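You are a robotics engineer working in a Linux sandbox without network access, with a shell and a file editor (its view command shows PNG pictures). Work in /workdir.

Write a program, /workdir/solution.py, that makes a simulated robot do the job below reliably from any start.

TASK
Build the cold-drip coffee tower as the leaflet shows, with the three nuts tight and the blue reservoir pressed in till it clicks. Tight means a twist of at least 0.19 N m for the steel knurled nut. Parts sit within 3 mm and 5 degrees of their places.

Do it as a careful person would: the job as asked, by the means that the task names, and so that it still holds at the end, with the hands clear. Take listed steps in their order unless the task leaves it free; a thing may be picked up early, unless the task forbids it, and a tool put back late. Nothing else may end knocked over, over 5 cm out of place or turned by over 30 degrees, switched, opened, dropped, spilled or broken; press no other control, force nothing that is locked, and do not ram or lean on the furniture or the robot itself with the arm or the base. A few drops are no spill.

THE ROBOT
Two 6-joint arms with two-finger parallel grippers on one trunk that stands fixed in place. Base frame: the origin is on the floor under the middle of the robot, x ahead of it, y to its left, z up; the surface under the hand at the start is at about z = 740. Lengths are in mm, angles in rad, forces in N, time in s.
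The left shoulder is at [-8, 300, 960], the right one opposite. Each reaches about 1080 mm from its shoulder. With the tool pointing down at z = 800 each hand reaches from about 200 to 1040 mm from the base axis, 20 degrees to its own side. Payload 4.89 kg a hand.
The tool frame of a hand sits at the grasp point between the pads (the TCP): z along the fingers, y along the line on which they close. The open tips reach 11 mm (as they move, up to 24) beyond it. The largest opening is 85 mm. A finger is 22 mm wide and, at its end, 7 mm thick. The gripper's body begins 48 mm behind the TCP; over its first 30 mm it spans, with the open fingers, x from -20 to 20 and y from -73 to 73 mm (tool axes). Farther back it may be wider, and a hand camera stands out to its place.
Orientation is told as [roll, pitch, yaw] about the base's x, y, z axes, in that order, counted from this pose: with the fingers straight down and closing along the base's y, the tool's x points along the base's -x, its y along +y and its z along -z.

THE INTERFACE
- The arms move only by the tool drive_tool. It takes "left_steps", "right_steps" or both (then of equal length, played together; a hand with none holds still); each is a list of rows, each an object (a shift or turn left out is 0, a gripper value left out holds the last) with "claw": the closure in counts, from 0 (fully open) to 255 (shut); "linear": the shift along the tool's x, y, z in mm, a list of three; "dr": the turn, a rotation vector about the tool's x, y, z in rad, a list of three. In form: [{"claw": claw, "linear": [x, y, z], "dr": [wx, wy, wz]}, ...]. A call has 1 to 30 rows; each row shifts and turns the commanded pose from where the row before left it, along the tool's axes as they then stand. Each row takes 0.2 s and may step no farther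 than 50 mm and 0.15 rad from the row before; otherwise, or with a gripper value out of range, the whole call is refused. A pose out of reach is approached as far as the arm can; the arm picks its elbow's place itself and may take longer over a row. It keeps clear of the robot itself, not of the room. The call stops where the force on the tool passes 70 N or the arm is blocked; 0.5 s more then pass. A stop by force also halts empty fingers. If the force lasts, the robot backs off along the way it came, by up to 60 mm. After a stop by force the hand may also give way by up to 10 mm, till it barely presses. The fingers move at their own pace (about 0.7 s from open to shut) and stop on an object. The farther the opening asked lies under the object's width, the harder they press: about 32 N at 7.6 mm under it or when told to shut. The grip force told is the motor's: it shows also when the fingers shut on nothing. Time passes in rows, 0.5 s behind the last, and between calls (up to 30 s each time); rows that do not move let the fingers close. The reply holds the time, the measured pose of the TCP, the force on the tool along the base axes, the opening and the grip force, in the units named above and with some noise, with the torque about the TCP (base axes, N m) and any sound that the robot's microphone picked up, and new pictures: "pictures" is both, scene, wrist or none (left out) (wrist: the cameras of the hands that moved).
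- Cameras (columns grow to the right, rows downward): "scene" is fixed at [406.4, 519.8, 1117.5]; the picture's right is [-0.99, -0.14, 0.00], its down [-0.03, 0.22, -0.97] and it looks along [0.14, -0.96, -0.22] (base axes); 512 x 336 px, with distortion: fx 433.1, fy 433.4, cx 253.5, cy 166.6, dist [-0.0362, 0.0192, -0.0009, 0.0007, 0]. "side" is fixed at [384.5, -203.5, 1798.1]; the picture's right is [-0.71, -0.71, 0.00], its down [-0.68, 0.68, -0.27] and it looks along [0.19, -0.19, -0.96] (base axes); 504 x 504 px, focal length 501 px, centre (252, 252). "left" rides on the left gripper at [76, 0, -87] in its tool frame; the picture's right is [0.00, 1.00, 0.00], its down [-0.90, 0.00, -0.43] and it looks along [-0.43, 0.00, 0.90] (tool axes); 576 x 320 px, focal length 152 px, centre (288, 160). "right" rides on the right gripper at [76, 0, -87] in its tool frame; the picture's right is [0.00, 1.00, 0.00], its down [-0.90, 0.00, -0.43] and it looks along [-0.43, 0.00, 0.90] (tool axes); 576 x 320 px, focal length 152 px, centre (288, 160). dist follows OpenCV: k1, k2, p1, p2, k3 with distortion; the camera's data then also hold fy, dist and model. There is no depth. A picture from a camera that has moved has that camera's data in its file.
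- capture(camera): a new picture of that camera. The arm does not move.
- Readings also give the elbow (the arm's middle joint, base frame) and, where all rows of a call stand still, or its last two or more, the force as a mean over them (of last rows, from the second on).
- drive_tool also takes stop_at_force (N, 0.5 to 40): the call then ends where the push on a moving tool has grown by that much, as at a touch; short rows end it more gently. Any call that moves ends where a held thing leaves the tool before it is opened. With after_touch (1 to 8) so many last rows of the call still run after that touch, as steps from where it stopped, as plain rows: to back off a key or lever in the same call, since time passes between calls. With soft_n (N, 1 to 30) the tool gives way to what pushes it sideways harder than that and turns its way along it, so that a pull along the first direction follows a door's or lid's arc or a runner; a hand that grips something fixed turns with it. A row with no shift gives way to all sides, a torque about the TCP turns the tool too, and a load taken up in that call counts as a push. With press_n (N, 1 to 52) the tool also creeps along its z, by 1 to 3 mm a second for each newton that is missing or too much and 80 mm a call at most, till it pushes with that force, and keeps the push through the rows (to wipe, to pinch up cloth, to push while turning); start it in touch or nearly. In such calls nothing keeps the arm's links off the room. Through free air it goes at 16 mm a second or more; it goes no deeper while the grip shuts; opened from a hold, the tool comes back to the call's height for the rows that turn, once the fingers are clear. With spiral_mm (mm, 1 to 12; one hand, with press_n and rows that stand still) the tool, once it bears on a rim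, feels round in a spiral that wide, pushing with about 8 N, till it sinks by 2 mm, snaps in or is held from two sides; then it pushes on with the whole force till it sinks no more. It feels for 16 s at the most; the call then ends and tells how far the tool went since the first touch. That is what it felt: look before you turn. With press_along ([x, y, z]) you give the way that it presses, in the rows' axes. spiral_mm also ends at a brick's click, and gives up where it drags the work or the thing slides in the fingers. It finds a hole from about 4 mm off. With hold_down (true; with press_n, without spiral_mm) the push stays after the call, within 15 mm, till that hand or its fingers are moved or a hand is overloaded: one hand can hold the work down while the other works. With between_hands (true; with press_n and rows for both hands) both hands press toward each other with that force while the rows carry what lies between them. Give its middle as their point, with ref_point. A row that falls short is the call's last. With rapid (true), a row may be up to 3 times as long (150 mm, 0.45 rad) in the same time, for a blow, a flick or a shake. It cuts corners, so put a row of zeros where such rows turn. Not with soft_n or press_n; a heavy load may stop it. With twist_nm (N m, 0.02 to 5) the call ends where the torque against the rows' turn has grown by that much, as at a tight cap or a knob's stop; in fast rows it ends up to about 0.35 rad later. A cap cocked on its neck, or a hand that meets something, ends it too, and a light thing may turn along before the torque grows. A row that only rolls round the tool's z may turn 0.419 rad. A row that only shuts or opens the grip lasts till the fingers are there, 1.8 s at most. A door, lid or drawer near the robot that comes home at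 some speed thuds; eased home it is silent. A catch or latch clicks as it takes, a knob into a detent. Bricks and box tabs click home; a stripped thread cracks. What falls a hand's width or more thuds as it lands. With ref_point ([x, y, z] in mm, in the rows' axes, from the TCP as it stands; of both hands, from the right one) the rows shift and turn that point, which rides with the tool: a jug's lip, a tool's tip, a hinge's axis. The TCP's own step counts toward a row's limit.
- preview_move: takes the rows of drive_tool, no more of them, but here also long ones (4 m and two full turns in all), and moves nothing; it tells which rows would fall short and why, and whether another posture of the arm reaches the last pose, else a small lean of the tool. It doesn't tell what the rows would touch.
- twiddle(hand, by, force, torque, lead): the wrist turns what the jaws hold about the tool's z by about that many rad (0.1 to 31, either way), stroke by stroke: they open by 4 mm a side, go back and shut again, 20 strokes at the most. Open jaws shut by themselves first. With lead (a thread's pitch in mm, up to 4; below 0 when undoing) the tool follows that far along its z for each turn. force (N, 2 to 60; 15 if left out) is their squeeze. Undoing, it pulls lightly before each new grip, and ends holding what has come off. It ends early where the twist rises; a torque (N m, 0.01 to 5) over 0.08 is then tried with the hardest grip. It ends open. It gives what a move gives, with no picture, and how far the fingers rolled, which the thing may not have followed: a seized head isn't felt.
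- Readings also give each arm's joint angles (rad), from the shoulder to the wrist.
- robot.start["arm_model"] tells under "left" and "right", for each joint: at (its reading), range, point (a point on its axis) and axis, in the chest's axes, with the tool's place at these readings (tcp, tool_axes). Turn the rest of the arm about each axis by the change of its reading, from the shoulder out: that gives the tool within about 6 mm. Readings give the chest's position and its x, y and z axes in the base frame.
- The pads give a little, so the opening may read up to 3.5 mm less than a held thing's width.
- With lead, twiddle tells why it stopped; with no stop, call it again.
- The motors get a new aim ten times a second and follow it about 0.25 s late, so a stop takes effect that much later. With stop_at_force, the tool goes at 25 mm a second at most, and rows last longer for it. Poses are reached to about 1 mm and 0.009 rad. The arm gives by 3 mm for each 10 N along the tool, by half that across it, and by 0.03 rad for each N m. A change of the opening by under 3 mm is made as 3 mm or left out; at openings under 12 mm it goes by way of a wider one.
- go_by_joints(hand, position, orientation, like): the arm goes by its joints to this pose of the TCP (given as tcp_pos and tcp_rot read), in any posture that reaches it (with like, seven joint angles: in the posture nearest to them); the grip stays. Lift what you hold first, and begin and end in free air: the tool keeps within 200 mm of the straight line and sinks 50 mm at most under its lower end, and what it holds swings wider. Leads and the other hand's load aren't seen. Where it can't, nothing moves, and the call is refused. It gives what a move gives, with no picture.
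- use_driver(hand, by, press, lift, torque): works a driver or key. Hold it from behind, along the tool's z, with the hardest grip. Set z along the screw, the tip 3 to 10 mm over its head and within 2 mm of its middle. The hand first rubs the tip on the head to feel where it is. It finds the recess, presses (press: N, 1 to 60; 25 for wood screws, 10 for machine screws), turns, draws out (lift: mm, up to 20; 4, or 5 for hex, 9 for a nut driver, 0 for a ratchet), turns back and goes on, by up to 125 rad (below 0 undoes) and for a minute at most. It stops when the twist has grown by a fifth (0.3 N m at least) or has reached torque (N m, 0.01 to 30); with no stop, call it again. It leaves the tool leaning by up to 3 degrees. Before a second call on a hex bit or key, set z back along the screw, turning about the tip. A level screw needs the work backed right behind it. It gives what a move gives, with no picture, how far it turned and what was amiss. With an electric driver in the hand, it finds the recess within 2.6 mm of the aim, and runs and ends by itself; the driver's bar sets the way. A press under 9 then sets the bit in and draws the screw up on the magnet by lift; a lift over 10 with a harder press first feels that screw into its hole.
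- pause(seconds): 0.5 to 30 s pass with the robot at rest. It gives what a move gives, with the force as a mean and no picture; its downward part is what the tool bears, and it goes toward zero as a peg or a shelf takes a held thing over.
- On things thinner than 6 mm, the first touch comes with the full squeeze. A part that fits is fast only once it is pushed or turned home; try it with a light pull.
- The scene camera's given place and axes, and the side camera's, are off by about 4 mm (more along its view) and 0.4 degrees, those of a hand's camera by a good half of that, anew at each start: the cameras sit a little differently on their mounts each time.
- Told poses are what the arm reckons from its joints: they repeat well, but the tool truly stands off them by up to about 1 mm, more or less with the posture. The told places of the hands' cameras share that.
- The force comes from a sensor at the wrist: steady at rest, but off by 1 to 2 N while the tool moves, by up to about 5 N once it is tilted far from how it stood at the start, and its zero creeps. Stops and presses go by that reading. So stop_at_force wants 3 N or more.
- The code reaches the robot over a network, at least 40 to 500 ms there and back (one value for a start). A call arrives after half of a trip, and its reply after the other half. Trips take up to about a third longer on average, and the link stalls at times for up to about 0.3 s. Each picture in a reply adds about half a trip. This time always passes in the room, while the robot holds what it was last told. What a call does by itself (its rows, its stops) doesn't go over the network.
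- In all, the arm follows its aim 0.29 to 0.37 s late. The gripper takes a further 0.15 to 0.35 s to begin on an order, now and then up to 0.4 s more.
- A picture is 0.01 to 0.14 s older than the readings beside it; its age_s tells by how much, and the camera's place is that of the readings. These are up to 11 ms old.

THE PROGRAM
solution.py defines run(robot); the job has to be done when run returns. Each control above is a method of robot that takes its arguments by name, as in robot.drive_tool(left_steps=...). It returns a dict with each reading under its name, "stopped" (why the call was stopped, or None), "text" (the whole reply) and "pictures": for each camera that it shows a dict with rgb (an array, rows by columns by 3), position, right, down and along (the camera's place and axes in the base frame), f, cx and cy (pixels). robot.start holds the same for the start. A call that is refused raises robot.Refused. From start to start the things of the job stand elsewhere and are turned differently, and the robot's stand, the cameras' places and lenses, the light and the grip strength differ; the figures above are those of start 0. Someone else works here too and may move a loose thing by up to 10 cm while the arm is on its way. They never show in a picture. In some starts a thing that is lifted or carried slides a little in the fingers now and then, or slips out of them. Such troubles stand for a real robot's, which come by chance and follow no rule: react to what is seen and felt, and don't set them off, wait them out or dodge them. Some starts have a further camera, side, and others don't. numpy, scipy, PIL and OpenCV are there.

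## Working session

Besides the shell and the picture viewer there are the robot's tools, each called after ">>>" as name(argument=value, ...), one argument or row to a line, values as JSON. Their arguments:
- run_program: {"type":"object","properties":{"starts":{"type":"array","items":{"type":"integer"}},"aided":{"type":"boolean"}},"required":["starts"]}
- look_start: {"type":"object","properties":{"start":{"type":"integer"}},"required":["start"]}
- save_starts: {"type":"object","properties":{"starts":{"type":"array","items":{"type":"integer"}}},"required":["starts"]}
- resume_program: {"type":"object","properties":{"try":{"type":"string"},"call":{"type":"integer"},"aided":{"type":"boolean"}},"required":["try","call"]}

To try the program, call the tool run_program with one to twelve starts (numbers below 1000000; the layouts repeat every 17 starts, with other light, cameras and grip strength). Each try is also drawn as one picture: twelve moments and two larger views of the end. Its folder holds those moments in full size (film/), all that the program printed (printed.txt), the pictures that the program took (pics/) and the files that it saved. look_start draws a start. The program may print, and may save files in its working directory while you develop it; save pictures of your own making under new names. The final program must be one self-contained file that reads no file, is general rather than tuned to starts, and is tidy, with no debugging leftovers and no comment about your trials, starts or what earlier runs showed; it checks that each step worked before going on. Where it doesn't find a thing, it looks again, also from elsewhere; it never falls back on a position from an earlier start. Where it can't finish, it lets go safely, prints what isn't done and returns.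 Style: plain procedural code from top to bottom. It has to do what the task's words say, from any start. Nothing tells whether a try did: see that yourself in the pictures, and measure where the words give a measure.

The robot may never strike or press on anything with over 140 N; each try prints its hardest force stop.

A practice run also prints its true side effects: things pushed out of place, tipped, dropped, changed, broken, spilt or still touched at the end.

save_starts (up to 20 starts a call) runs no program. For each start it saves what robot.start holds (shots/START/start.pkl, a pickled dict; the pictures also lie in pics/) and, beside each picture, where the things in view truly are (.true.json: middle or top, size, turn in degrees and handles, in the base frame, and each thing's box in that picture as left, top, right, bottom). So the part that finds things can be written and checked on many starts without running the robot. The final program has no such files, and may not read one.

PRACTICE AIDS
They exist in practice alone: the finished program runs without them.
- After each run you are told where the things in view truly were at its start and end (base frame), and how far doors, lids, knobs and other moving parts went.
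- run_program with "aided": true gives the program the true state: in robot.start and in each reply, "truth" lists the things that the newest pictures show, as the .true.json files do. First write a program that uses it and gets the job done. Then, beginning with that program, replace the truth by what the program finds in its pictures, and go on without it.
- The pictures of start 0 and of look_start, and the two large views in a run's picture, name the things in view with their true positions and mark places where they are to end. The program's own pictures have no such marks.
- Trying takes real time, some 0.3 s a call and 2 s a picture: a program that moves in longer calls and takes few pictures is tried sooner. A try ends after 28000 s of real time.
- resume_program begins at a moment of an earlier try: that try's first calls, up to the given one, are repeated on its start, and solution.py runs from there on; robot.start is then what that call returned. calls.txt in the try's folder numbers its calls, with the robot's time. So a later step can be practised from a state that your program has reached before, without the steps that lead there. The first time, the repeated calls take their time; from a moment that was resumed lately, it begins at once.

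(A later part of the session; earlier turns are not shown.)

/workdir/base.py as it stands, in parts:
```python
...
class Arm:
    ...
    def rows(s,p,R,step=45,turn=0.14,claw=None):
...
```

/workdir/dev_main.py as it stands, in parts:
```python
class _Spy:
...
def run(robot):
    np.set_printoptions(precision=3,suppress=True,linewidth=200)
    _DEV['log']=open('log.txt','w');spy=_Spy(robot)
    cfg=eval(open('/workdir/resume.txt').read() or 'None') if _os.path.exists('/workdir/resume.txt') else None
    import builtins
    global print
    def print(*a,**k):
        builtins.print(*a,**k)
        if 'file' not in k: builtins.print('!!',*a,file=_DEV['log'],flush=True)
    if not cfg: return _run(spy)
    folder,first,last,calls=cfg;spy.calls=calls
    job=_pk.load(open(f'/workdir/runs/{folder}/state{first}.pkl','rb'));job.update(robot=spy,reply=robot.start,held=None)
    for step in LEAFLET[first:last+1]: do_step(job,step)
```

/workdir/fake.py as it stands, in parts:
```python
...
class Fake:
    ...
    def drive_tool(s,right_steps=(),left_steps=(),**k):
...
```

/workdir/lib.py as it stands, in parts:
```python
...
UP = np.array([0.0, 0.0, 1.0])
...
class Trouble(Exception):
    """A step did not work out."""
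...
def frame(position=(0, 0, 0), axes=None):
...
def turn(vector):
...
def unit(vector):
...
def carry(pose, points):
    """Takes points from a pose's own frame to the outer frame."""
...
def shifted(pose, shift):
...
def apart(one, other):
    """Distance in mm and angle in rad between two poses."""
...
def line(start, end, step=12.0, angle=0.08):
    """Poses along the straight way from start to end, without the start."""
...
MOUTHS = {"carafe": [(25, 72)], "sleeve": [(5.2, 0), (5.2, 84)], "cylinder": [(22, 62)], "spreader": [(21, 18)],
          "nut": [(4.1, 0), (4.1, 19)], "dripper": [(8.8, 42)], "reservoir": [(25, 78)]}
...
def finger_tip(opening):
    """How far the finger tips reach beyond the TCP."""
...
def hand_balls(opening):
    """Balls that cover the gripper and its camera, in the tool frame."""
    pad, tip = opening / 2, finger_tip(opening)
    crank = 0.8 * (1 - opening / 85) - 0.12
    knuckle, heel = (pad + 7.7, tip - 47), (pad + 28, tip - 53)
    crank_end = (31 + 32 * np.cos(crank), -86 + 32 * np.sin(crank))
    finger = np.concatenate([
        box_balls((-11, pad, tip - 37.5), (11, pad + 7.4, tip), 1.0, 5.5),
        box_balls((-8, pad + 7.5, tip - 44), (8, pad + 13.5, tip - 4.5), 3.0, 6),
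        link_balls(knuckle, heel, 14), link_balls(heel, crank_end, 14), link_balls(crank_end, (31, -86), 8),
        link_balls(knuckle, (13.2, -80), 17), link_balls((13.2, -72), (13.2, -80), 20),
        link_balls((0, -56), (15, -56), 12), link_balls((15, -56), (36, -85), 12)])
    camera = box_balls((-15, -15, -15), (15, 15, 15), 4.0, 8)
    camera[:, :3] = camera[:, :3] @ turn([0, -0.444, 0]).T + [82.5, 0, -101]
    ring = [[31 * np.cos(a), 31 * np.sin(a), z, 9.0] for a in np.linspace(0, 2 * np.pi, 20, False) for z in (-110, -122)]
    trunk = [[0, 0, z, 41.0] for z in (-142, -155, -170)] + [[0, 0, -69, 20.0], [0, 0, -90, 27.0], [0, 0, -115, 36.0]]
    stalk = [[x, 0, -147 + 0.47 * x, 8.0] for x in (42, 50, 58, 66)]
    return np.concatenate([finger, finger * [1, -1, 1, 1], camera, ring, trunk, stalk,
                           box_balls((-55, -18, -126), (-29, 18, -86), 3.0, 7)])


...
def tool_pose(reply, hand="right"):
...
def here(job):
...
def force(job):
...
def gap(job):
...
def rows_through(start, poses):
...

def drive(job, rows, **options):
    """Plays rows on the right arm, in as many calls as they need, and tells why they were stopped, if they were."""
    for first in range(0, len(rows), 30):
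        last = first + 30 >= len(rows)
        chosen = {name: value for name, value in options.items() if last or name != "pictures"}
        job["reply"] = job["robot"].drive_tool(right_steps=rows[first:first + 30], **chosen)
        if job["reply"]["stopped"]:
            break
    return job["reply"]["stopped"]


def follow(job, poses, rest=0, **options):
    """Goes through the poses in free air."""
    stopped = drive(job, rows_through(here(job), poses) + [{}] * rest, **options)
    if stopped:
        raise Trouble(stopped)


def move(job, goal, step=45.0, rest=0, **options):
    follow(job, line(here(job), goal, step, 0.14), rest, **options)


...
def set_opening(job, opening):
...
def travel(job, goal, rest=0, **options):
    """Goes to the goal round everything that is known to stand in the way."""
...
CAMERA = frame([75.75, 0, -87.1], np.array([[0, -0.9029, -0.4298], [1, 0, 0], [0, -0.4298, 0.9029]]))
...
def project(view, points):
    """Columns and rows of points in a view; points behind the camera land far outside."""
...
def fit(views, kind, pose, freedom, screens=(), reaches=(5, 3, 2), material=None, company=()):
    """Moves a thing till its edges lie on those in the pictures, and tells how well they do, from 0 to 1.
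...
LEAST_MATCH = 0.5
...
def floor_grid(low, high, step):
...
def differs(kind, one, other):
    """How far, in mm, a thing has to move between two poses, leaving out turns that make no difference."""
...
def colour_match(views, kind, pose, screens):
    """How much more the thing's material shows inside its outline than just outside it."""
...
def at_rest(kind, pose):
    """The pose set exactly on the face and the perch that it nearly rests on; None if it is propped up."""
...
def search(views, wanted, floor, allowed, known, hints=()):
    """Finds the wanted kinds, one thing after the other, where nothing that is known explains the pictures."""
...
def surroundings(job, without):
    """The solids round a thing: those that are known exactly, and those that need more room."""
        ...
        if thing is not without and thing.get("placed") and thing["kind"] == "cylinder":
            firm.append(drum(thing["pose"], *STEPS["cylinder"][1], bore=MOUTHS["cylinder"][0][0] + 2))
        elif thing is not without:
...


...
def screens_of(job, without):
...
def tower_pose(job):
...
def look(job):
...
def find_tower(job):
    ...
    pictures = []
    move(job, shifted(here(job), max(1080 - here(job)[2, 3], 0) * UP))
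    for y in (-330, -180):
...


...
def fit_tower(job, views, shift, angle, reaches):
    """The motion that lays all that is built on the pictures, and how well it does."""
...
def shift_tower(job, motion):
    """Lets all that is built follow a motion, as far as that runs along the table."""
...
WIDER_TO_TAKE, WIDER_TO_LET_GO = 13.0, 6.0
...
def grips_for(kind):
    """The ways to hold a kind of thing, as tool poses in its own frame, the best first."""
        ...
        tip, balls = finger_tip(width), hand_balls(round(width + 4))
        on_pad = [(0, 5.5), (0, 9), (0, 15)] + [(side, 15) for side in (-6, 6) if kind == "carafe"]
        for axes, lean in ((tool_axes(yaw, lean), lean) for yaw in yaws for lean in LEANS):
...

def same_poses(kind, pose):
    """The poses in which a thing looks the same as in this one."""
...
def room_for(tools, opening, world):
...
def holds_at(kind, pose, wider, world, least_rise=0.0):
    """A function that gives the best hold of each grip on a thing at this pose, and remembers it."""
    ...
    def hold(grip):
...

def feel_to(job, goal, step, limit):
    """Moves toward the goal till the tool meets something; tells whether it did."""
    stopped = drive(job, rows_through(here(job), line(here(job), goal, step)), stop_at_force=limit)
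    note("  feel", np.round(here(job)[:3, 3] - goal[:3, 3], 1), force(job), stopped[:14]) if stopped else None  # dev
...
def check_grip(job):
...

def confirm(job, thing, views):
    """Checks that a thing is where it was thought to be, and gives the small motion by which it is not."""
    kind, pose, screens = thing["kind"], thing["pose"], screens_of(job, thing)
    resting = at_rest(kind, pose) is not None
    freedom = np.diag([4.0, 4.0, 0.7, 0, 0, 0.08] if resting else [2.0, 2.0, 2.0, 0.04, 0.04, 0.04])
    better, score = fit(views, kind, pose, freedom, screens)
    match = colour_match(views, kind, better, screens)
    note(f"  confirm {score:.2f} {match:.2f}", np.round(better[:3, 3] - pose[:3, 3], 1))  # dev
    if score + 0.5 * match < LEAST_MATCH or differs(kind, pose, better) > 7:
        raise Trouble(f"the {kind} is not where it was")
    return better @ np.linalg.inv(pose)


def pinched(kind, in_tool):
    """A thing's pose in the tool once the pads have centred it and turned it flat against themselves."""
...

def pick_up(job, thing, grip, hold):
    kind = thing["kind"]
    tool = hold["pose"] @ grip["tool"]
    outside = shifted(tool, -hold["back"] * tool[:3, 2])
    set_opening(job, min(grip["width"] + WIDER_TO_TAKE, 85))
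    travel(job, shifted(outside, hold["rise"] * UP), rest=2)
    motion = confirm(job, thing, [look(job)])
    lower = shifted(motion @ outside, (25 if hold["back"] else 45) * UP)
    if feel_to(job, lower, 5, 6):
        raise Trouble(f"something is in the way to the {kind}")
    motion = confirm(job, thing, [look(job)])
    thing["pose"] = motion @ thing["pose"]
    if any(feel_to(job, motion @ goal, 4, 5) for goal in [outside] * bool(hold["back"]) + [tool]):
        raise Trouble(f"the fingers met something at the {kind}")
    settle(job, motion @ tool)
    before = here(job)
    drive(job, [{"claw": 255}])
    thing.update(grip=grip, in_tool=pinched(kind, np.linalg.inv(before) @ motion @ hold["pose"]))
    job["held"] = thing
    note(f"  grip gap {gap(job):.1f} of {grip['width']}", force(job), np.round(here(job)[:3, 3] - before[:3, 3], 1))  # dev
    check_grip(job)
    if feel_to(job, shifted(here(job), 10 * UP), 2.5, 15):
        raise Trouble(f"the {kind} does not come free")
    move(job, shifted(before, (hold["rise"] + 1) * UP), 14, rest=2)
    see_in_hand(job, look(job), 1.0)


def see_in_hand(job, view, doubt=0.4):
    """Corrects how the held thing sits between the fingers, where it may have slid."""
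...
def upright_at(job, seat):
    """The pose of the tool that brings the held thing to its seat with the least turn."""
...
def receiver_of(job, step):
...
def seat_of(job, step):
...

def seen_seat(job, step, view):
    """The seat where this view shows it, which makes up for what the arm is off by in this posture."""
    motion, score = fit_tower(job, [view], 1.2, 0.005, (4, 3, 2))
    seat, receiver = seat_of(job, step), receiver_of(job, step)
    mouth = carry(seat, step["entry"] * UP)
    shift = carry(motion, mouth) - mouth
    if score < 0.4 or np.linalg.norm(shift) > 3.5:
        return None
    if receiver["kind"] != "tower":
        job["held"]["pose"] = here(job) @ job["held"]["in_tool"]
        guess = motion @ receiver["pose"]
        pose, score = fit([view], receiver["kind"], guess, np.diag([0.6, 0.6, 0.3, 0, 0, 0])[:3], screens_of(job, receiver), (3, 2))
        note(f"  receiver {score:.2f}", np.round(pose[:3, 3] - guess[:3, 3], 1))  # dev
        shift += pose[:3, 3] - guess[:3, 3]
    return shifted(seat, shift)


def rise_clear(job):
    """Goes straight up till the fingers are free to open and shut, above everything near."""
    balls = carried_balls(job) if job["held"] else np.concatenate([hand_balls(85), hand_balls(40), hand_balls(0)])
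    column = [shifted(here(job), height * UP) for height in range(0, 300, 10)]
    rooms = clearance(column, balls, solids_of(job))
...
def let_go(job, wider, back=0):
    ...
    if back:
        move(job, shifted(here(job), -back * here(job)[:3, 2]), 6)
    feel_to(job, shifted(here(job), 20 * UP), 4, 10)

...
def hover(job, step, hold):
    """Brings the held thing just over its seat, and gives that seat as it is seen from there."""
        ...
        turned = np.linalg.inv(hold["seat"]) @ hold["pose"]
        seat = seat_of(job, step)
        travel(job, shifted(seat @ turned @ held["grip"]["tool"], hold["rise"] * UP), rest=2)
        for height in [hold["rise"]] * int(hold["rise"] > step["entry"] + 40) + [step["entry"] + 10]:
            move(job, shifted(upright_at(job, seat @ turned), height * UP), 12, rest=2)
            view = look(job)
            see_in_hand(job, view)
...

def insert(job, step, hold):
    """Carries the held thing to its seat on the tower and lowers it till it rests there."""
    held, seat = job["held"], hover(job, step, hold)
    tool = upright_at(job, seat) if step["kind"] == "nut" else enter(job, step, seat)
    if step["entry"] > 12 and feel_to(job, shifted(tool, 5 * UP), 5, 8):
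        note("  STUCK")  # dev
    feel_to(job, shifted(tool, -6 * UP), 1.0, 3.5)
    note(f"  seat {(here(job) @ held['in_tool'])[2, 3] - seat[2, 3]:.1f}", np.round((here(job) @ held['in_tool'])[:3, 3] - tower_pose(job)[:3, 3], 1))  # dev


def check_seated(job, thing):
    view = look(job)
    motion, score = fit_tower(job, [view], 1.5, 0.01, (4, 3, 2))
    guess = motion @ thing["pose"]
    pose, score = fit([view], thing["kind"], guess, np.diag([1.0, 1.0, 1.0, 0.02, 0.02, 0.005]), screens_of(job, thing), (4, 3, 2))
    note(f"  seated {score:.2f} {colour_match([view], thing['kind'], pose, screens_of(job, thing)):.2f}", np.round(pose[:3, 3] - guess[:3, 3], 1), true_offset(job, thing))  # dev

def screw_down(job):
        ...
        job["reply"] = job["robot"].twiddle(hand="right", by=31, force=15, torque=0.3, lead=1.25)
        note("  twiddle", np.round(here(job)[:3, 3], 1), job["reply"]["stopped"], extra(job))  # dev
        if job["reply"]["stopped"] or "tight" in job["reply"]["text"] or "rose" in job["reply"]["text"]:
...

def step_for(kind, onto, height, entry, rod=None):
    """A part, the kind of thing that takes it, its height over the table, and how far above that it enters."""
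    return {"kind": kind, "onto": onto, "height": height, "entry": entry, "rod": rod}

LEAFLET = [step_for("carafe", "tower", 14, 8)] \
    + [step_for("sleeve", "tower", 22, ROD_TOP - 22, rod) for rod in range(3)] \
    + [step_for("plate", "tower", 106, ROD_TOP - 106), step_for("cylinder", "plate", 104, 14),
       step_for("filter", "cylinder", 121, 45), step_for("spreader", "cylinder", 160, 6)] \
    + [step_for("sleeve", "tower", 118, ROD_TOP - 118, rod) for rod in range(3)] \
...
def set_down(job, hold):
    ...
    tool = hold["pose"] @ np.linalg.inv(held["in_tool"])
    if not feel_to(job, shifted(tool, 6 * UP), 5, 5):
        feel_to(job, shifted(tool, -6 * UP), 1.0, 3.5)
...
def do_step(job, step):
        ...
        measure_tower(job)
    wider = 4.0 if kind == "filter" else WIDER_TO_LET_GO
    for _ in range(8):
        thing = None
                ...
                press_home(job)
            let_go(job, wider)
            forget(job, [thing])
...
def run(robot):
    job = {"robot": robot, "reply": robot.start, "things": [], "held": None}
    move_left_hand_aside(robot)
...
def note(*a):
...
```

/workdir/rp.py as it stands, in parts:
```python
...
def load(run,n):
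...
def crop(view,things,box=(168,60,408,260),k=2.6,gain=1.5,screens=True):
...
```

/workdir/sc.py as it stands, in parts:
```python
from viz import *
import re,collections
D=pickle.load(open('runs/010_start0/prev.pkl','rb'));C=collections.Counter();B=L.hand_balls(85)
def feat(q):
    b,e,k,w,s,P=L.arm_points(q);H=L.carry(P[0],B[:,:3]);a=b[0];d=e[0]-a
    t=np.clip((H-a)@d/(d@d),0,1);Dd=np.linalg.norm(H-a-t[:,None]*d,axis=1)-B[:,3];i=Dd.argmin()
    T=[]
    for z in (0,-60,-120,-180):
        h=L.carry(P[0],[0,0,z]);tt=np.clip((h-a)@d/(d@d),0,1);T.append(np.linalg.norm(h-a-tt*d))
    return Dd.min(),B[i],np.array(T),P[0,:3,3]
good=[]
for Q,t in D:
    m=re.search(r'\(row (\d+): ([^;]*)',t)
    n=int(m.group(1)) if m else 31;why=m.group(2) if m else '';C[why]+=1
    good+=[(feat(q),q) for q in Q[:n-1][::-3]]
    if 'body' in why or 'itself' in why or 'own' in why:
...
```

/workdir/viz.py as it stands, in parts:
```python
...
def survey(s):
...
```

```bash
cd /workdir && sed 's/  */ /g' runs/013_start12/log.txt
```

```text
start [-0.4 0.1 -0.2 -0.79 1.23 -0.62]
still [-0.4 0. -0.4 -0.79 1.23 -0.62] [-0.48 0.02 -0.41] [0.0, -0.11, -0.02]
still [-0.4 0. -0.4 -0.79 1.23 -0.62] [-0.5 0.03 -0.4 ] [-0.06, -0.14, -0.07]
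still [-0.4 0. -0.4 -0.79 1.23 -0.62] [-0.5 0.01 -0.39] [-0.05, -0.1, -0.05]
time: 10.1
left_tcp_pos: [449.6, 249.5, 1299.6]
left_tcp_rot: [0.0, 0.0, 0.0]
left_force: [-0.2, 0.1, 0.3]
left_mean force: [-0.11, 0.03, 0.28]
left_moment: [-0.01, -0.04, 0.01]
left_finger_gap: 85.2
left_grip_force: 0.0
left_joint angles: [0.093, -0.129, 0.0, 1.279, 1.15, 1.571, 0.093]
left_elbow: [5.1, 418.2, 1381.1]
right_tcp_pos: [649.6, -250.0, 1079.6]
right_tcp_rot: [-0.001, -0.662, 0.0]
right_force: [-0.4, 0.0, -0.5]
right_mean force: [-0.5, 0.01, -0.39]
right_moment: [-0.05, -0.1, -0.05]
right_finger_gap: 85.2
right_grip_force: 0.0
right_joint angles: [0.082, 0.056, 0.0, 1.977, 2.693, 1.621, 0.065]
right_elbow: [83.0, -410.9, 1384.2]
right joints allow a turn about the tool's z of: [2.967, -2.967]
chest position: [-0.0, 0.0, 959.9]
chest axes: [[1.0, 0.0, 0.0], [0.0, 1.0, 0.0], [0.0, 0.0, 1.0]]
open (0, 0, -3) [-0.4 0. -0.3 -0.79 1.23 -0.62] [-0.4 0. -0.1 -0.79 1.23 -0.62]
open (0, 0, -3) [-0.5 0. 0.1 -0.79 1.23 -0.62] [-0.5 -0.1 0.1 -0.79 1.23 -0.62]
open (0, 0, -3) [-0.5 -0.1 0.1 -0.79 1.23 -0.62] [-0.5 -0.1 0.1 -0.79 1.23 -0.62]
open (0, 0, 3) [-0.5 -0.1 -0.5 -0.79 1.23 -0.62] [-0.5 -0.1 -0.4 -0.79 1.23 -0.62]
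open (0, 0, 3) [-0.3 0. -0.2 -0.79 1.23 -0.62] [-0.3 0. -0.2 -0.79 1.23 -0.62]
open (1, 0, 0) [ 0.3 -0.6 -0.4 -0.79 1.23 -0.62] [ 0.2 -0.6 -0.3 -0.79 1.23 -0.62]
open (1, 0, 0) [ 0. -0.3 -0.1 -0.79 1.23 -0.62] [ 0.1 -0.3 -0.1 -0.79 1.23 -0.62]
open (1, 0, 0) [ 0. 0.1 -0.3 -0.79 1.23 -0.62] [ 0. 0.1 -0.3 -0.79 1.23 -0.62]
open (-1, 0, 0) [ 0.2 -0.4 -0.2 -0.79 1.23 -0.62] [ 0.2 -0.3 -0.2 -0.79 1.23 -0.62]
open (-1, 0, 0) [ 0.2 -0.5 -0.3 -0.79 1.23 -0.62] [ 0.1 -0.5 -0.3 -0.79 1.23 -0.62]
open (-1, 0, 0) [-0.2 0.2 -0.2 -0.79 1.23 -0.62] [-0.1 0.2 -0.3 -0.79 1.23 -0.62]
open (0, 1, 0) [-0.4 -0.1 -0.3 -0.79 1.23 -0.62] [-0.4 -0.2 -0.3 -0.79 1.23 -0.62]
open (0, 1, 0) [ 0.2 0. -0.3 -0.79 1.23 -0.62] [ 0.2 0. -0.3 -0.79 1.23 -0.62]
open (0, -1, 0) [-0.3 -0.4 -0.1 -0.79 1.23 -0.62] [-0.3 -0.4 -0.2 -0.79 1.23 -0.62]
open (0, -1, 0) [-0.2 -0.2 -0.2 -0.79 1.23 -0.62] [-0.2 -0.3 -0.2 -0.79 1.23 -0.62]
open (0, 0, -10) [-0.5 -0.4 -0.5 -0.79 1.23 -0.62] [-0.3 -0.4 -0.4 -0.79 1.23 -0.62]
open (0, 0, 10) [ 0.3 -0.4 -0.1 -0.79 1.23 -0.62] [ 0.3 -0.4 -0.2 -0.79 1.23 -0.62]
open (0, 0, -10) [-0.1 -0.4 -0.2 -0.79 1.23 -0.62] [ 0. -0.4 -0.2 -0.79 1.23 -0.62]
open (0, 0, 10) [ 0.4 -0.5 -0.1 -0.79 1.23 -0.62] [ 0.3 -0.5 0. -0.79 1.23 -0.62]
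feel (0, 0, -8) [ 0.3 -0.5 -0.5 -0.79 1.23 -0.62] [-0.4 0.1 0.1]
feel (0, 0, 8) [ 0.3 -0.4 0.2 -0.79 1.23 -0.62] [-0.6 0.1 -0.4]
feel (0, 0, -8) [-0.3 -0.7 0.1 -0.79 1.23 -0.62] [-0.4 0. 0. ]
feel (0, 0, 8) [ 0.2 -0.6 -0.7 -0.79 1.23 -0.62] [-0.4 -0.1 -0.2]
feel (0, 0, -8) [-0.4 -0.8 0.1 -0.79 1.23 -0.62] [-0.5 0. 0.1]
feel (0, 0, 8) [-0.2 0.1 0.3 -0.79 1.23 -0.62] [-0.6 0.3 -0.3]
closed (0, 0, 0) [ 0.1 -0.7 -0.9 -0.79 1.23 -0.62]
closed (0, 0, 0) [-0.1 0.3 0.2 -0.79 1.23 -0.62]
closed (0, 0, 0) [ 0. 0.3 0.2 -0.79 1.23 -0.62]
closed (0, 0, -8) [ 0. -0.9 0.1 1.57 -5.78 -0.76]
closed (0, 0, 0) [ 0.2 0.4 -0.1 -1.58 1.23 -1.23]
closed (0, 0, 0) [ 0.1 0.4 -0.2 -1.58 1.23 -1.23]
closed (0, 0, 8) [ 0.2 0.2 0.3 -1.58 4.23 -1.23]
closed (0, 0, 0) [ 0.2 0.2 0.2 3.93 -4.78 1.09]
closed (1, 0, 0) [-0.3 -0.7 -0.6 1.57 3.23 3.23]
closed (0, 0, 0) [ 0.5 -0.3 0.1 1.57 3.23 3.23]
closed (0, 0, 0) [-0.3 0.4 0. 3.93 -4.78 1.09]
```

```bash
cd /workdir && grep -h "commanded" runs/01*/log.txt runs/01*/printed.txt | cut -c1-330 | sed 's/[0-9.]\+/N/g' | sort | uniq -c | sort -rn | head -5; python3 - <<'EOF'
import pickle
d=pickle.load(open('/workdir/runs/012_start7/p030.pkl','rb'));print(d.keys(),d['pic'].keys())
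EOF
head -c 900 runs/012_start7/calls.txt; grep -n "stop" runs/012_start7/calls.txt | sed -n '20,24p' | cut -c1-400
```

```text
     14   feel [-N  N  N] [ N -N  N] stopped in row N (right hand): the force on the tool changed by as much as was asked; the commanded pose now lies on the row's line, as far along as the tool got
     13   feel [-N -N  N] [N N N] stopped in row N (right hand): the force on the tool changed by as much as was asked; the commanded pose now lies on the row's line, as far along as the tool got
     12   feel [N N N] [N N N] stopped in row N (right hand): the force on the tool changed by as much as was asked; the commanded pose now lies on the row's line, as far along as the tool got
     12   feel [ N -N  N] [N N N] stopped in row N (right hand): the force on the tool changed by as much as was asked; the commanded pose now lies on the row's line, as far along as the tool got
     10   feel [ N -N  N] [ N -N  N] stopped in row N (right hand): the force on the tool changed by as much as was asked; the commanded pose now lies on the row's line, as far along as the tool got
dict_keys(['pic', 'tool', 'gap', 'state', 'held', 'truth', 'call']) dict_keys(['position', 'right', 'down', 'along', 'f', 'cx', 'cy', 'age_s', 'rgb'])
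1 2.5 s drive_tool
2 3.4 s drive_tool
3 5.4 s drive_tool
4 5.5 s capture
5 7.4 s drive_tool
6 7.5 s capture
7 9.4 s drive_tool
8 9.5 s capture
9 11.6 s drive_tool
10 13.9 s drive_tool
11 14.0 s capture
12 15.7 s drive_tool
13 15.8 s capture
14 17.5 s drive_tool
15 17.6 s capture
16 19.3 s drive_tool
17 19.4 s capture
18 21.1 s drive_tool
19 21.1 s capture
20 23.3 s drive_tool
21 23.4 s capture
22 25.1 s drive_tool
23 25.2 s capture
24 27.3 s drive_tool
25 27.4 s capture
26 29.3 s drive_tool
27 29.4 s capture
28 53.8 s drive_tool
29 57.3 s drive_tool
30 57.4 s capture
31 61.0 s drive_tool
32 61.1 s capture
33 64.2 s drive_tool
34 65.3 s drive_tool
35 66.4 s drive_tool
36 67.5 s drive_tool
37 69.4 s drive_tool
38 70.9 s drive_tool
39 73.6 s drive_tool
40 73.6 s capture
41 76.4 s drive_tool
42 77.7 s drive_tool
43 77.8 s capture
44 82.6 s drive_tool
45 82.7 s capture
46 83.8 s drive_tool
47
```

```bash
cd /workdir && python3 - <<'EOF'
import re
def sub(path,old,new,count=1):
    s=open(path).read();assert old in s,(path,old[:60]);open(path,'w').write(s.replace(old,new,count))
def repl_def(path,name,new):
    s=open(path).read()
    m=re.search(r'^(@[^\n]*\n)?def '+name+r'\(.*?(?=^\n\n(?:def |@|#|[A-Z_]+(, [A-Z_]+)* = )|\Z)',s,re.S|re.M);assert m,name
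    open(path,'w').write(s[:m.start()]+new.strip('\n')+'\n'+s[m.end():] if new.strip() else s[:m.start()]+s[m.end()+2:])
open('ed.py','w').write('''import re
def sub(path,old,new,count=1):
    path='/workdir/src/'+path+'.py';s=open(path).read();assert old in s,(path,old[:60]);open(path,'w').write(s.replace(old,new,count))
def rd(path,name,new):
    path='/workdir/src/'+path+'.py';s=open(path).read()
    m=re.search(r'^(@[^\\n]*\\n)?def '+name+r'\\(.*?(?=^\\n\\n\\S|\\Z)',s,re.S|re.M);assert m,name
    open(path,'w').write(s[:m.start()]+new.strip('\\n')+'\\n'+s[m.end():] if new.strip() else s[:m.start()]+s[m.end()+2:])
''')
EOF
python3 - <<'EOF'
import sys;sys.path.insert(0,'/workdir')
from ed import *
rd('20_move','drive','''
def drive(job, rows, **options):
    """Plays rows on the right arm, keeps track of its commanded pose, and tells why it was stopped, if it was."""
    for first in range(0, len(rows), 30):
        job["reply"] = job["robot"].drive_tool(right_steps=rows[first:first + 30], **options)
        aims = [job["aim"]]
        for row in rows[first:first + 30]:
            aims.append(aims[-1] @ frame(row.get("linear", (0, 0, 0)), turn(row.get("dr", (0, 0, 0)))))
        job["aim"] = aims[-1]
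        if job["reply"]["stopped"]:
            way = [pose for start, end in zip(aims, aims[1:]) for pose in [start] + line(start, end, 0.3, 0.01)]
            job["aim"] = min(way, key=lambda pose: np.dot(apart(pose, here(job)), [1, 100]))
        if np.dot(apart(job["aim"], here(job)), [1, 100]) > 5 and np.linalg.norm(force(job)) < 6:
            note("  RESYNC", np.round(apart(job["aim"], here(job)), 3))  # dev
            job["aim"] = here(job)
        if job["reply"]["stopped"]:
            break
    return job["reply"]["stopped"]
''')
sub('20_move','rows_through(here(job), poses)','rows_through(job["aim"], poses)')
sub('20_move','line(here(job), goal, step, 0.14)','line(job["aim"], goal, step, 0.14)')
rd('20_move','settle','''
def nudged(job, shift):
    return shifted(job["aim"], shift)
''')
sub('60_act','rows_through(here(job), line(here(job), goal, step)), stop_at_force=limit)','rows_through(job["aim"], line(job["aim"], goal, step)) + [{}] * rest, stop_at_force=limit)')
sub('60_act','def feel_to(job, goal, step, limit):','def feel_to(job, goal, step, limit, rest=0):')
rd('60_act','confirm','''
def confirm(job, thing, views):
    """Checks that a thing is where it was thought to be, and gives the small motion by which it is not."""
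    kind, pose, screens = thing["kind"], thing["pose"], screens_of(job, thing)
    freedom = np.diag([0.7, 0.7, 0.4, 0, 0, 0.01] if at_rest(kind, pose) is not None else [1, 1, 1, 0.02, 0.02, 0.02])
    near, score = fit(views, kind, pose, freedom, screens, (3, 2, 2))
    far, far_score = fit(views, kind, pose, 6 * freedom, screens, (7, 5, 3, 2))
    match = colour_match(views, kind, near, screens)
    note(f"  confirm {score:.2f} {far_score:.2f} {match:.2f}", np.round(near[:3, 3] - pose[:3, 3], 1), np.round(far[:3, 3] - pose[:3, 3], 1))  # dev
    if score + 0.5 * match < LEAST_MATCH or (far_score > score + 0.1 and differs(kind, near, far) > 2.5):
        raise Trouble(f"the {kind} is not where it was")
    return near @ np.linalg.inv(pose)
''')
rd('60_act','pick_up','''
def pick_up(job, thing, grip, hold):
    kind = thing["kind"]
    tool = hold["pose"] @ grip["tool"]
    outside = shifted(tool, -hold["back"] * tool[:3, 2])
    set_opening(job, min(grip["width"] + WIDER_TO_TAKE, 85))
    travel(job, shifted(outside, hold["rise"] * UP), rest=2)
    views = [look(job)]
    lower = shifted(confirm(job, thing, views) @ outside, (25 if hold["back"] else 45) * UP)
    if feel_to(job, lower, 5, 6):
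        raise Trouble(f"something is in the way to the {kind}")
    motion = confirm(job, thing, views + [look(job)])
    thing["pose"] = motion @ thing["pose"]
    if any(feel_to(job, motion @ goal, 4, 5) for goal in [outside] * bool(hold["back"]) + [tool]):
        raise Trouble(f"the fingers met something at the {kind}")
    before = here(job)
    drive(job, [{"claw": 255}])
    thing.update(grip=grip, in_tool=pinched(kind, np.linalg.inv(before) @ motion @ hold["pose"]))
    job["held"] = thing
    note(f"  grip gap {gap(job):.1f} of {grip['width']}", force(job))  # dev
    check_grip(job)
    if feel_to(job, nudged(job, 10 * UP), 2.5, 15):
        raise Trouble(f"the {kind} does not come free")
    move(job, nudged(job, (hold["rise"] - 9) * UP), 14, rest=2)
    see_in_hand(job, look(job), 1.0)
''')
rd('60_act','seen_seat','''
def seen_seat(job, step, view):
    """The seat where this view shows it, which makes up for what the arm is off by in this posture."""
    motion, score = fit_tower(job, [view], 1.2, 0.01, (4, 3, 2))
    mouth = carry(seat_of(job, step), step["entry"] * UP)
    seen = carry(motion, mouth)
    if score < 0.4 or np.linalg.norm(seen - mouth) > 3.5:
        return None
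    receiver = receiver_of(job, step)
    if receiver["kind"] != "tower":
        job["held"]["pose"] = here(job) @ job["held"]["in_tool"]
        guess = motion @ receiver["pose"]
        pose, score = fit([view], receiver["kind"], guess, np.diag([0.6, 0.6, 0.3, 0, 0, 0])[:3], screens_of(job, receiver), (3, 2))
        note(f"  receiver {score:.2f}", np.round(pose[:3, 3] - guess[:3, 3], 1))  # dev
        seen += pose[:3, 3] - guess[:3, 3]
    shift_tower(job, motion)
    return frame(seen - step["entry"] * UP, tower_pose(job)[:3, :3])
''')
sub('60_act','column = [shifted(here(job), height * UP)','column = [nudged(job, height * UP)')
sub('60_act','move(job, shifted(here(job), -back * here(job)[:3, 2]), 6)\n    feel_to(job, shifted(here(job), 20 * UP), 4, 10)','move(job, nudged(job, -back * here(job)[:3, 2]), 6)\n    note(f"  opened {gap(job):.1f}", force(job))  # dev\n    feel_to(job, nudged(job, 20 * UP), 4, 10)')
rd('60_act','enter','''
def held_at(job):
    """Where the foot of the held thing is."""
    return (here(job) @ job["held"]["in_tool"])[:3, 3]


def aim_for(job, foot):
    """The commanded pose that takes the foot of the held thing to this point, without a turn."""
    return frame(foot - held_at(job) + here(job)[:3, 3], job["aim"][:3, :3])


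def enter(job, step, seat):
    """Lowers the held thing past the rim that takes it; each landing on the rim rules out the places round it."""
    held, mouth, sink = job["held"], carry(seat, step["entry"] * UP), min(step["entry"] / 2, 4.0)
    offsets = floor_grid((-8, -8), (8.1, 8.1), 0.25) * [1, 1, 0]
    along_view = unit((mouth - (here(job) @ CAMERA)[:3, 3]) * [1, 1, 0])
    belief = (1 + (offsets @ along_view / 3.0) ** 2 + (offsets @ np.cross(UP, along_view) / 1.3) ** 2) ** -2.5
    for attempt in range(24):
        target = mouth + offsets.reshape(-1, 3)[np.argmax(gaussian_filter(belief, 2.5))]
        follow(job, [aim_for(job, target + 3.5 * UP)])
        touched = feel_to(job, aim_for(job, target - (sink + 1) * UP), 0.8, 3)
        landed = held_at(job) - mouth
        note("  poke", np.round([landed @ along_view, landed @ np.cross(UP, along_view), landed[2]], 1))  # dev
        if not touched or landed[2] < -sink:
            return
        belief *= 1 - 0.9 * np.exp(-np.linalg.norm(offsets - landed * [1, 1, 0], axis=-1) ** 4)
        move(job, nudged(job, 5 * UP), rest=1)
        if attempt % 4 == 3 or abs(landed[2]) > 3:
            see_in_hand(job, look(job), 0.2)
        if held_at(job)[2] < mouth[2] + 2:
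            move(job, nudged(job, (mouth[2] + 4 - held_at(job)[2]) * UP))
    raise Trouble(f"the {held['kind']} finds no way in")


def lower_to(job, height, unloaded):
    """Lowers the held thing bit by bit till it rests near this height, and gives way to pushes from the side."""
    stalls = 0
    while stalls < 4:
        left = held_at(job)[2] - height
        if left > 7:
            touched = feel_to(job, nudged(job, -min(left - 4, 25) * UP), 4, 6, rest=2)
        else:
            touched = feel_to(job, nudged(job, -(left + 6) * UP), 1, 4, rest=2)
        drive(job, [{}] * 2) if touched else None
        push, now = (force(job) - unloaded) * [1, 1, 0], held_at(job)[2] - height
        note(f"  down {now:.1f}", np.round(push[:2], 1))  # dev
        if now < -5 or (touched and now < 2.5 and np.linalg.norm(push) < 2.5):
            return
        stalls = stalls + 1 if left - now < 2 else 0
        if np.linalg.norm(push) > 0.7:
            move(job, nudged(job, unit(push) * min(0.35 * np.linalg.norm(push), 1.2)))
    raise Trouble(f"the {job['held']['kind']} does not go down")
''')
sub('60_act','''            move(job, shifted(upright_at(job, seat @ turned), height * UP), 12, rest=2)
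''','''            move(job, shifted(upright_at(job, seat @ turned), height * UP), 12, rest=3)
''')
rd('60_act','insert','''
def insert(job, step, hold):
    """Carries the held thing to its seat on the tower and lowers it till it rests there."""
    seat = hover(job, step, hold)
    move(job, shifted(upright_at(job, seat), (step["entry"] + 7) * UP), rest=3)
    unloaded = force(job)
    if step["kind"] == "nut":
        move(job, aim_for(job, carry(seat, 6 * UP)))
        feel_to(job, aim_for(job, carry(seat, -8 * UP)), 0.8, 3)
    else:
        enter(job, step, seat)
        lower_to(job, seat[2, 3] + step["fall"], unloaded) if not step["fall"] else \\
            feel_to(job, nudged(job, (seat[2, 3] + step["fall"] - held_at(job)[2]) * UP), 3, 5)
    note("  seat", np.round(held_at(job) - seat[:3, 3], 1))  # dev
''')
sub('60_act','''    guess = motion @ thing["pose"]
    pose, score = fit([view], thing["kind"], guess,''','''    guess = motion @ thing["pose"]
    shift_tower(job, motion) if score > 0.45 else None
    pose, score = fit([view], thing["kind"], guess,''')
sub('60_act','''        note("  twiddle"''','''        job["aim"] = here(job)
        note("  twiddle"''')
sub('70_run','''def step_for(kind, onto, height, entry, rod=None):''','''def step_for(kind, onto, height, entry, rod=None, fall=0):''')
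sub('70_run','''"rod": rod}''','''"rod": rod, "fall": fall}''')
sub('70_run','"plate", 104, 14)','"plate", 102, 16)')
sub('70_run','"cylinder", 121, 45), step_for("spreader", "cylinder", 160, 6)','"cylinder", 122, 42, fall=7), step_for("spreader", "cylinder", 158, 6)')
sub('70_run','shifted(tool, 6 * UP), 5, 5)','shifted(tool, 6 * UP), 5, 5)')
sub('70_run','"things": [], "held": None}','"aim": tool_pose(robot.start), "things": [], "held": None}')
sub('45_look','shifted(here(job), max(1080 - here(job)[2, 3], 0) * UP)','nudged(job, max(1080 - here(job)[2, 3], 0) * UP)')
EOF
sed -i 's/job.update(robot=spy,reply=robot.start,held=None)/job.update(robot=spy,reply=robot.start,held=None);job.setdefault("aim",here(job))/' dev_main.py
./mk dev_main.py && python3 - <<'EOF'
import sys;sys.path.insert(0,'/workdir')
import lib as L,numpy as np
for g in L.grips_for('filter')[:14]:
    T=g['tool'];tip=L.carry(T,[0,0,L.finger_tip(g['width'])]);print(g['lean'],g['width'],np.round(tip,1),round(g['cost'],2))
EOF
```

```text
0 11.6 [ 0.   0.  16.5] 1.97
15 11.6 [ 3.9  0.  17. ] 2.35
-15 11.6 [-3.9  0.  17. ] 2.35
0 11.6 [ 0.   0.  22.5] 2.69
30 11.6 [ 7.5  0.  18.5] 2.72
-30 11.6 [-7.5  0.  18.5] 2.72
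38 11.6 [ 9.2  0.  19.7] 2.92
-38 11.6 [-9.2  0.  19.7] 2.92
15 11.6 [ 2.3  0.  22.8] 3.07
-15 11.6 [-2.3  0.  22.8] 3.07
46 11.6 [10.8  0.  21.1] 3.12
-46 11.6 [-10.8   0.   21.1] 3.12
56 11.6 [12.4  0.  23.1] 3.37
-56 11.6 [-12.4   0.   23.1] 3.37
```

```bash
cd /workdir && python3 - <<'EOF'
from rp import *
d=load('012_start12',86);v=d['view']
im=crop(v,[],box=(288,150,576,320),k=3.4,gain=2.0)
T=d['tool']
for z in (11,6,1,-4,-9,-14,-19):
  for y,c in ((42.6,(0,255,0)),(50,(0,255,255)),(56,(0,0,255))):
    q=(L.project(v,L.carry(T,[7 if y>52 else 11,y,z]))-[288,150]+.5)*3.4-.5;cv2.circle(im,tuple(int(a) for a in q),2,c,-1)
cv2.imwrite('v/a.png',im)
EOF
```

```text
(no output)
```

View /workdir/v/a.png

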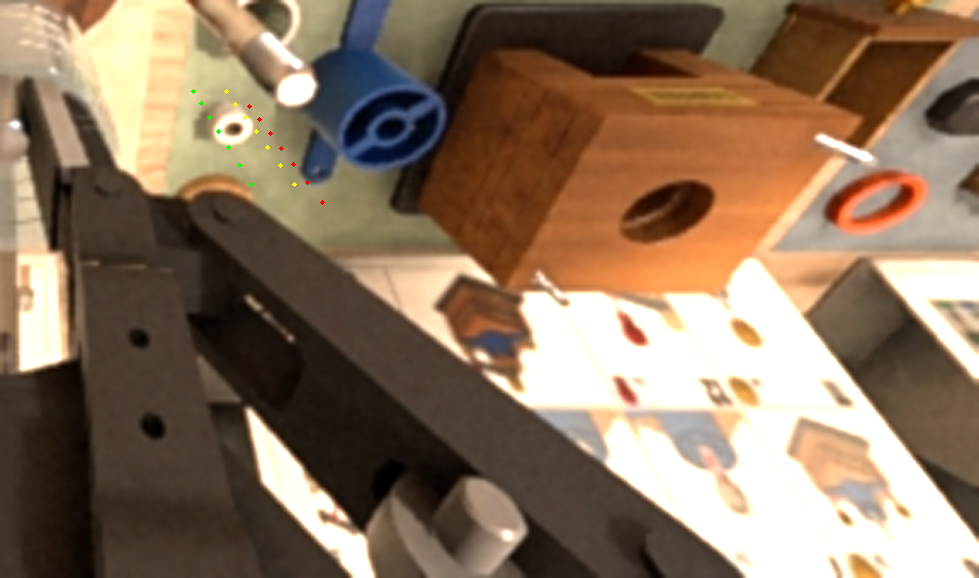

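```bash
cd /workdir && python3 - <<'EOF'
from rp import *
d=load('012_start12',5) if 0 else None
V,m=survey(12);v=V[3]
T=v['pose']@np.linalg.inv(m)
k=6;b=(330,150,450,240)
im=crop(v,[],box=b,k=k,gain=2.2)
for z in (11,6,1,-4,-9,-14,-19):
  for y,c in ((42.6,(0,255,0)),(50,(0,255,255)),(56,(0,0,255))):
    q=(L.project(v,L.carry(T,[7 if y>52 else 11,y,z]))-b[:2]+.5)*k-.5;cv2.circle(im,tuple(int(a) for a in q),2,c,-1)
cv2.imwrite('v/a.png',im)
EOF
```

```text
(no output)
```

View /workdir/v/a.png

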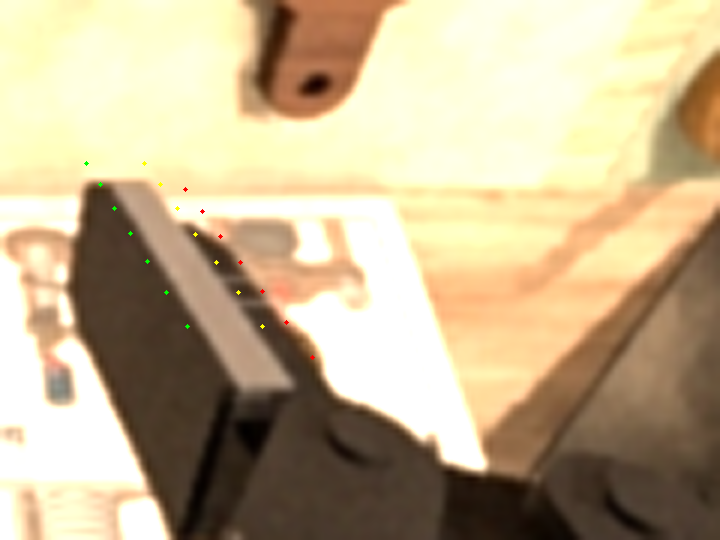

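```bash
cd /workdir && python3 - <<'EOF'
import sys;sys.path.insert(0,'/workdir')
from ed import *
sub('10_arm','(8, pad + 13.5, tip - 4.5)','(8, pad + 13.5, tip - 7.5)')
sub('40_world','bore=MOUTHS["cylinder"][0][0] + 2','bore=MOUTHS["cylinder"][0][0]')
sub('50_plan','''+ [(side, 15) for side in (-6, 6) if kind == "carafe"]''','''+ {"carafe": [(-6, 15), (6, 15)], "filter": [(0, 3.5)]}.get(kind, [])''')
sub('70_run','''    wider = 4.0 if kind == "filter" else WIDER_TO_LET_GO
''','')
sub('70_run','seat = seat_of(job, step)\n            holds = holds_at(kind, seat, wider,','seat = shifted(seat_of(job, step), step["fall"] * UP)\n            holds = holds_at(kind, seat, WIDER_TO_LET_GO,')
sub('70_run','let_go(job, wider)','let_go(job, WIDER_TO_LET_GO)')
EOF
./mk dev_main.py && python3 - <<'EOF'
from rp import *
d=load('012_start12',81);j=d['job'];j['held']=None
for t in j['things']:
    if t['kind']=='cylinder': t['pose'][2,3]=842
step=L.LEAFLET[6];seat=L.shifted(L.seat_of(j,step),7*L.UP);h=L.holds_at('filter',seat,6,L.surroundings(j,None),64)
for g in L.grips_for('filter'):
    r=h(g)
    if r: print(g['lean'],np.round(L.carry(g['tool'],[0,0,L.finger_tip(g['width'])]),1),r['room'])
EOF
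```

```text
(no output)
```

```bash
cd /workdir && python3 - <<'EOF'
from rp import *
d=load('012_start12',81);j=d['job'];j['held']=None
for t in j['things']:
    if t['kind']=='cylinder': t['pose'][2,3]=842
step=L.LEAFLET[6];W=L.surroundings(j,None)
g=[g for g in L.grips_for('filter') if g['lean']==0]
for f in (5,7,9):
  seat=L.shifted(L.seat_of(j,step),f*L.UP)
  for a in g[:3]:
    print(f,np.round(L.carry(a['tool'],[0,0,L.finger_tip(a['width'])]),1),[round(L.room_for(L.same_poses('filter',seat)@a['tool'],o,W).max(),1) for o in (11.6,15.6,17.6)])
EOF
```

```text
5 [ 0.   0.  16.5] [np.float64(5.3), np.float64(3.3), np.float64(2.4)]
5 [ 0.   0.  22.5] [np.float64(5.3), np.float64(3.3), np.float64(2.4)]
5 [ 0.  0. 26.] [np.float64(5.3), np.float64(3.3), np.float64(2.4)]
7 [ 0.   0.  16.5] [np.float64(5.3), np.float64(3.3), np.float64(2.4)]
7 [ 0.   0.  22.5] [np.float64(5.3), np.float64(3.3), np.float64(2.4)]
7 [ 0.  0. 26.] [np.float64(5.5), np.float64(3.7), np.float64(3.0)]
9 [ 0.   0.  16.5] [np.float64(5.3), np.float64(3.3), np.float64(2.4)]
9 [ 0.   0.  22.5] [np.float64(5.3), np.float64(3.3), np.float64(2.4)]
9 [ 0.  0. 26.] [np.float64(6.4), np.float64(5.0), np.float64(4.6)]
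```

```bash
cd /workdir && sed -i 's/122, 42, fall=7/122, 42, fall=8/' src/70_run.py && ./mk dev_main.py && python3 - <<'EOF'
from rp import *
d=load('012_start12',81);j=d['job'];j['held']=None
for t in j['things']:
    if t['kind']=='cylinder': t['pose'][2,3]=842
step=L.LEAFLET[6];seat=L.shifted(L.seat_of(j,step),8*L.UP);h=L.holds_at('filter',seat,6,L.surroundings(j,None),64)
for g in L.grips_for('filter'):
    r=h(g)
    if r or g['lean']==0: print(g['lean'],np.round(L.carry(g['tool'],[0,0,L.finger_tip(g['width'])]),1),r and r['room'])
EOF
```

```text
0 [ 0.   0.  16.5] None
0 [ 0.   0.  22.5] None
0 [ 0.  0. 26.] None
0 [ 0.  0. 28.] 5.471272657507331
0 [  0.    0.  -12.5] None
0 [ 0.   0.  -6.5] None
0 [ 0.  0. -3.] None
0 [ 0.  0. -1.] None
```

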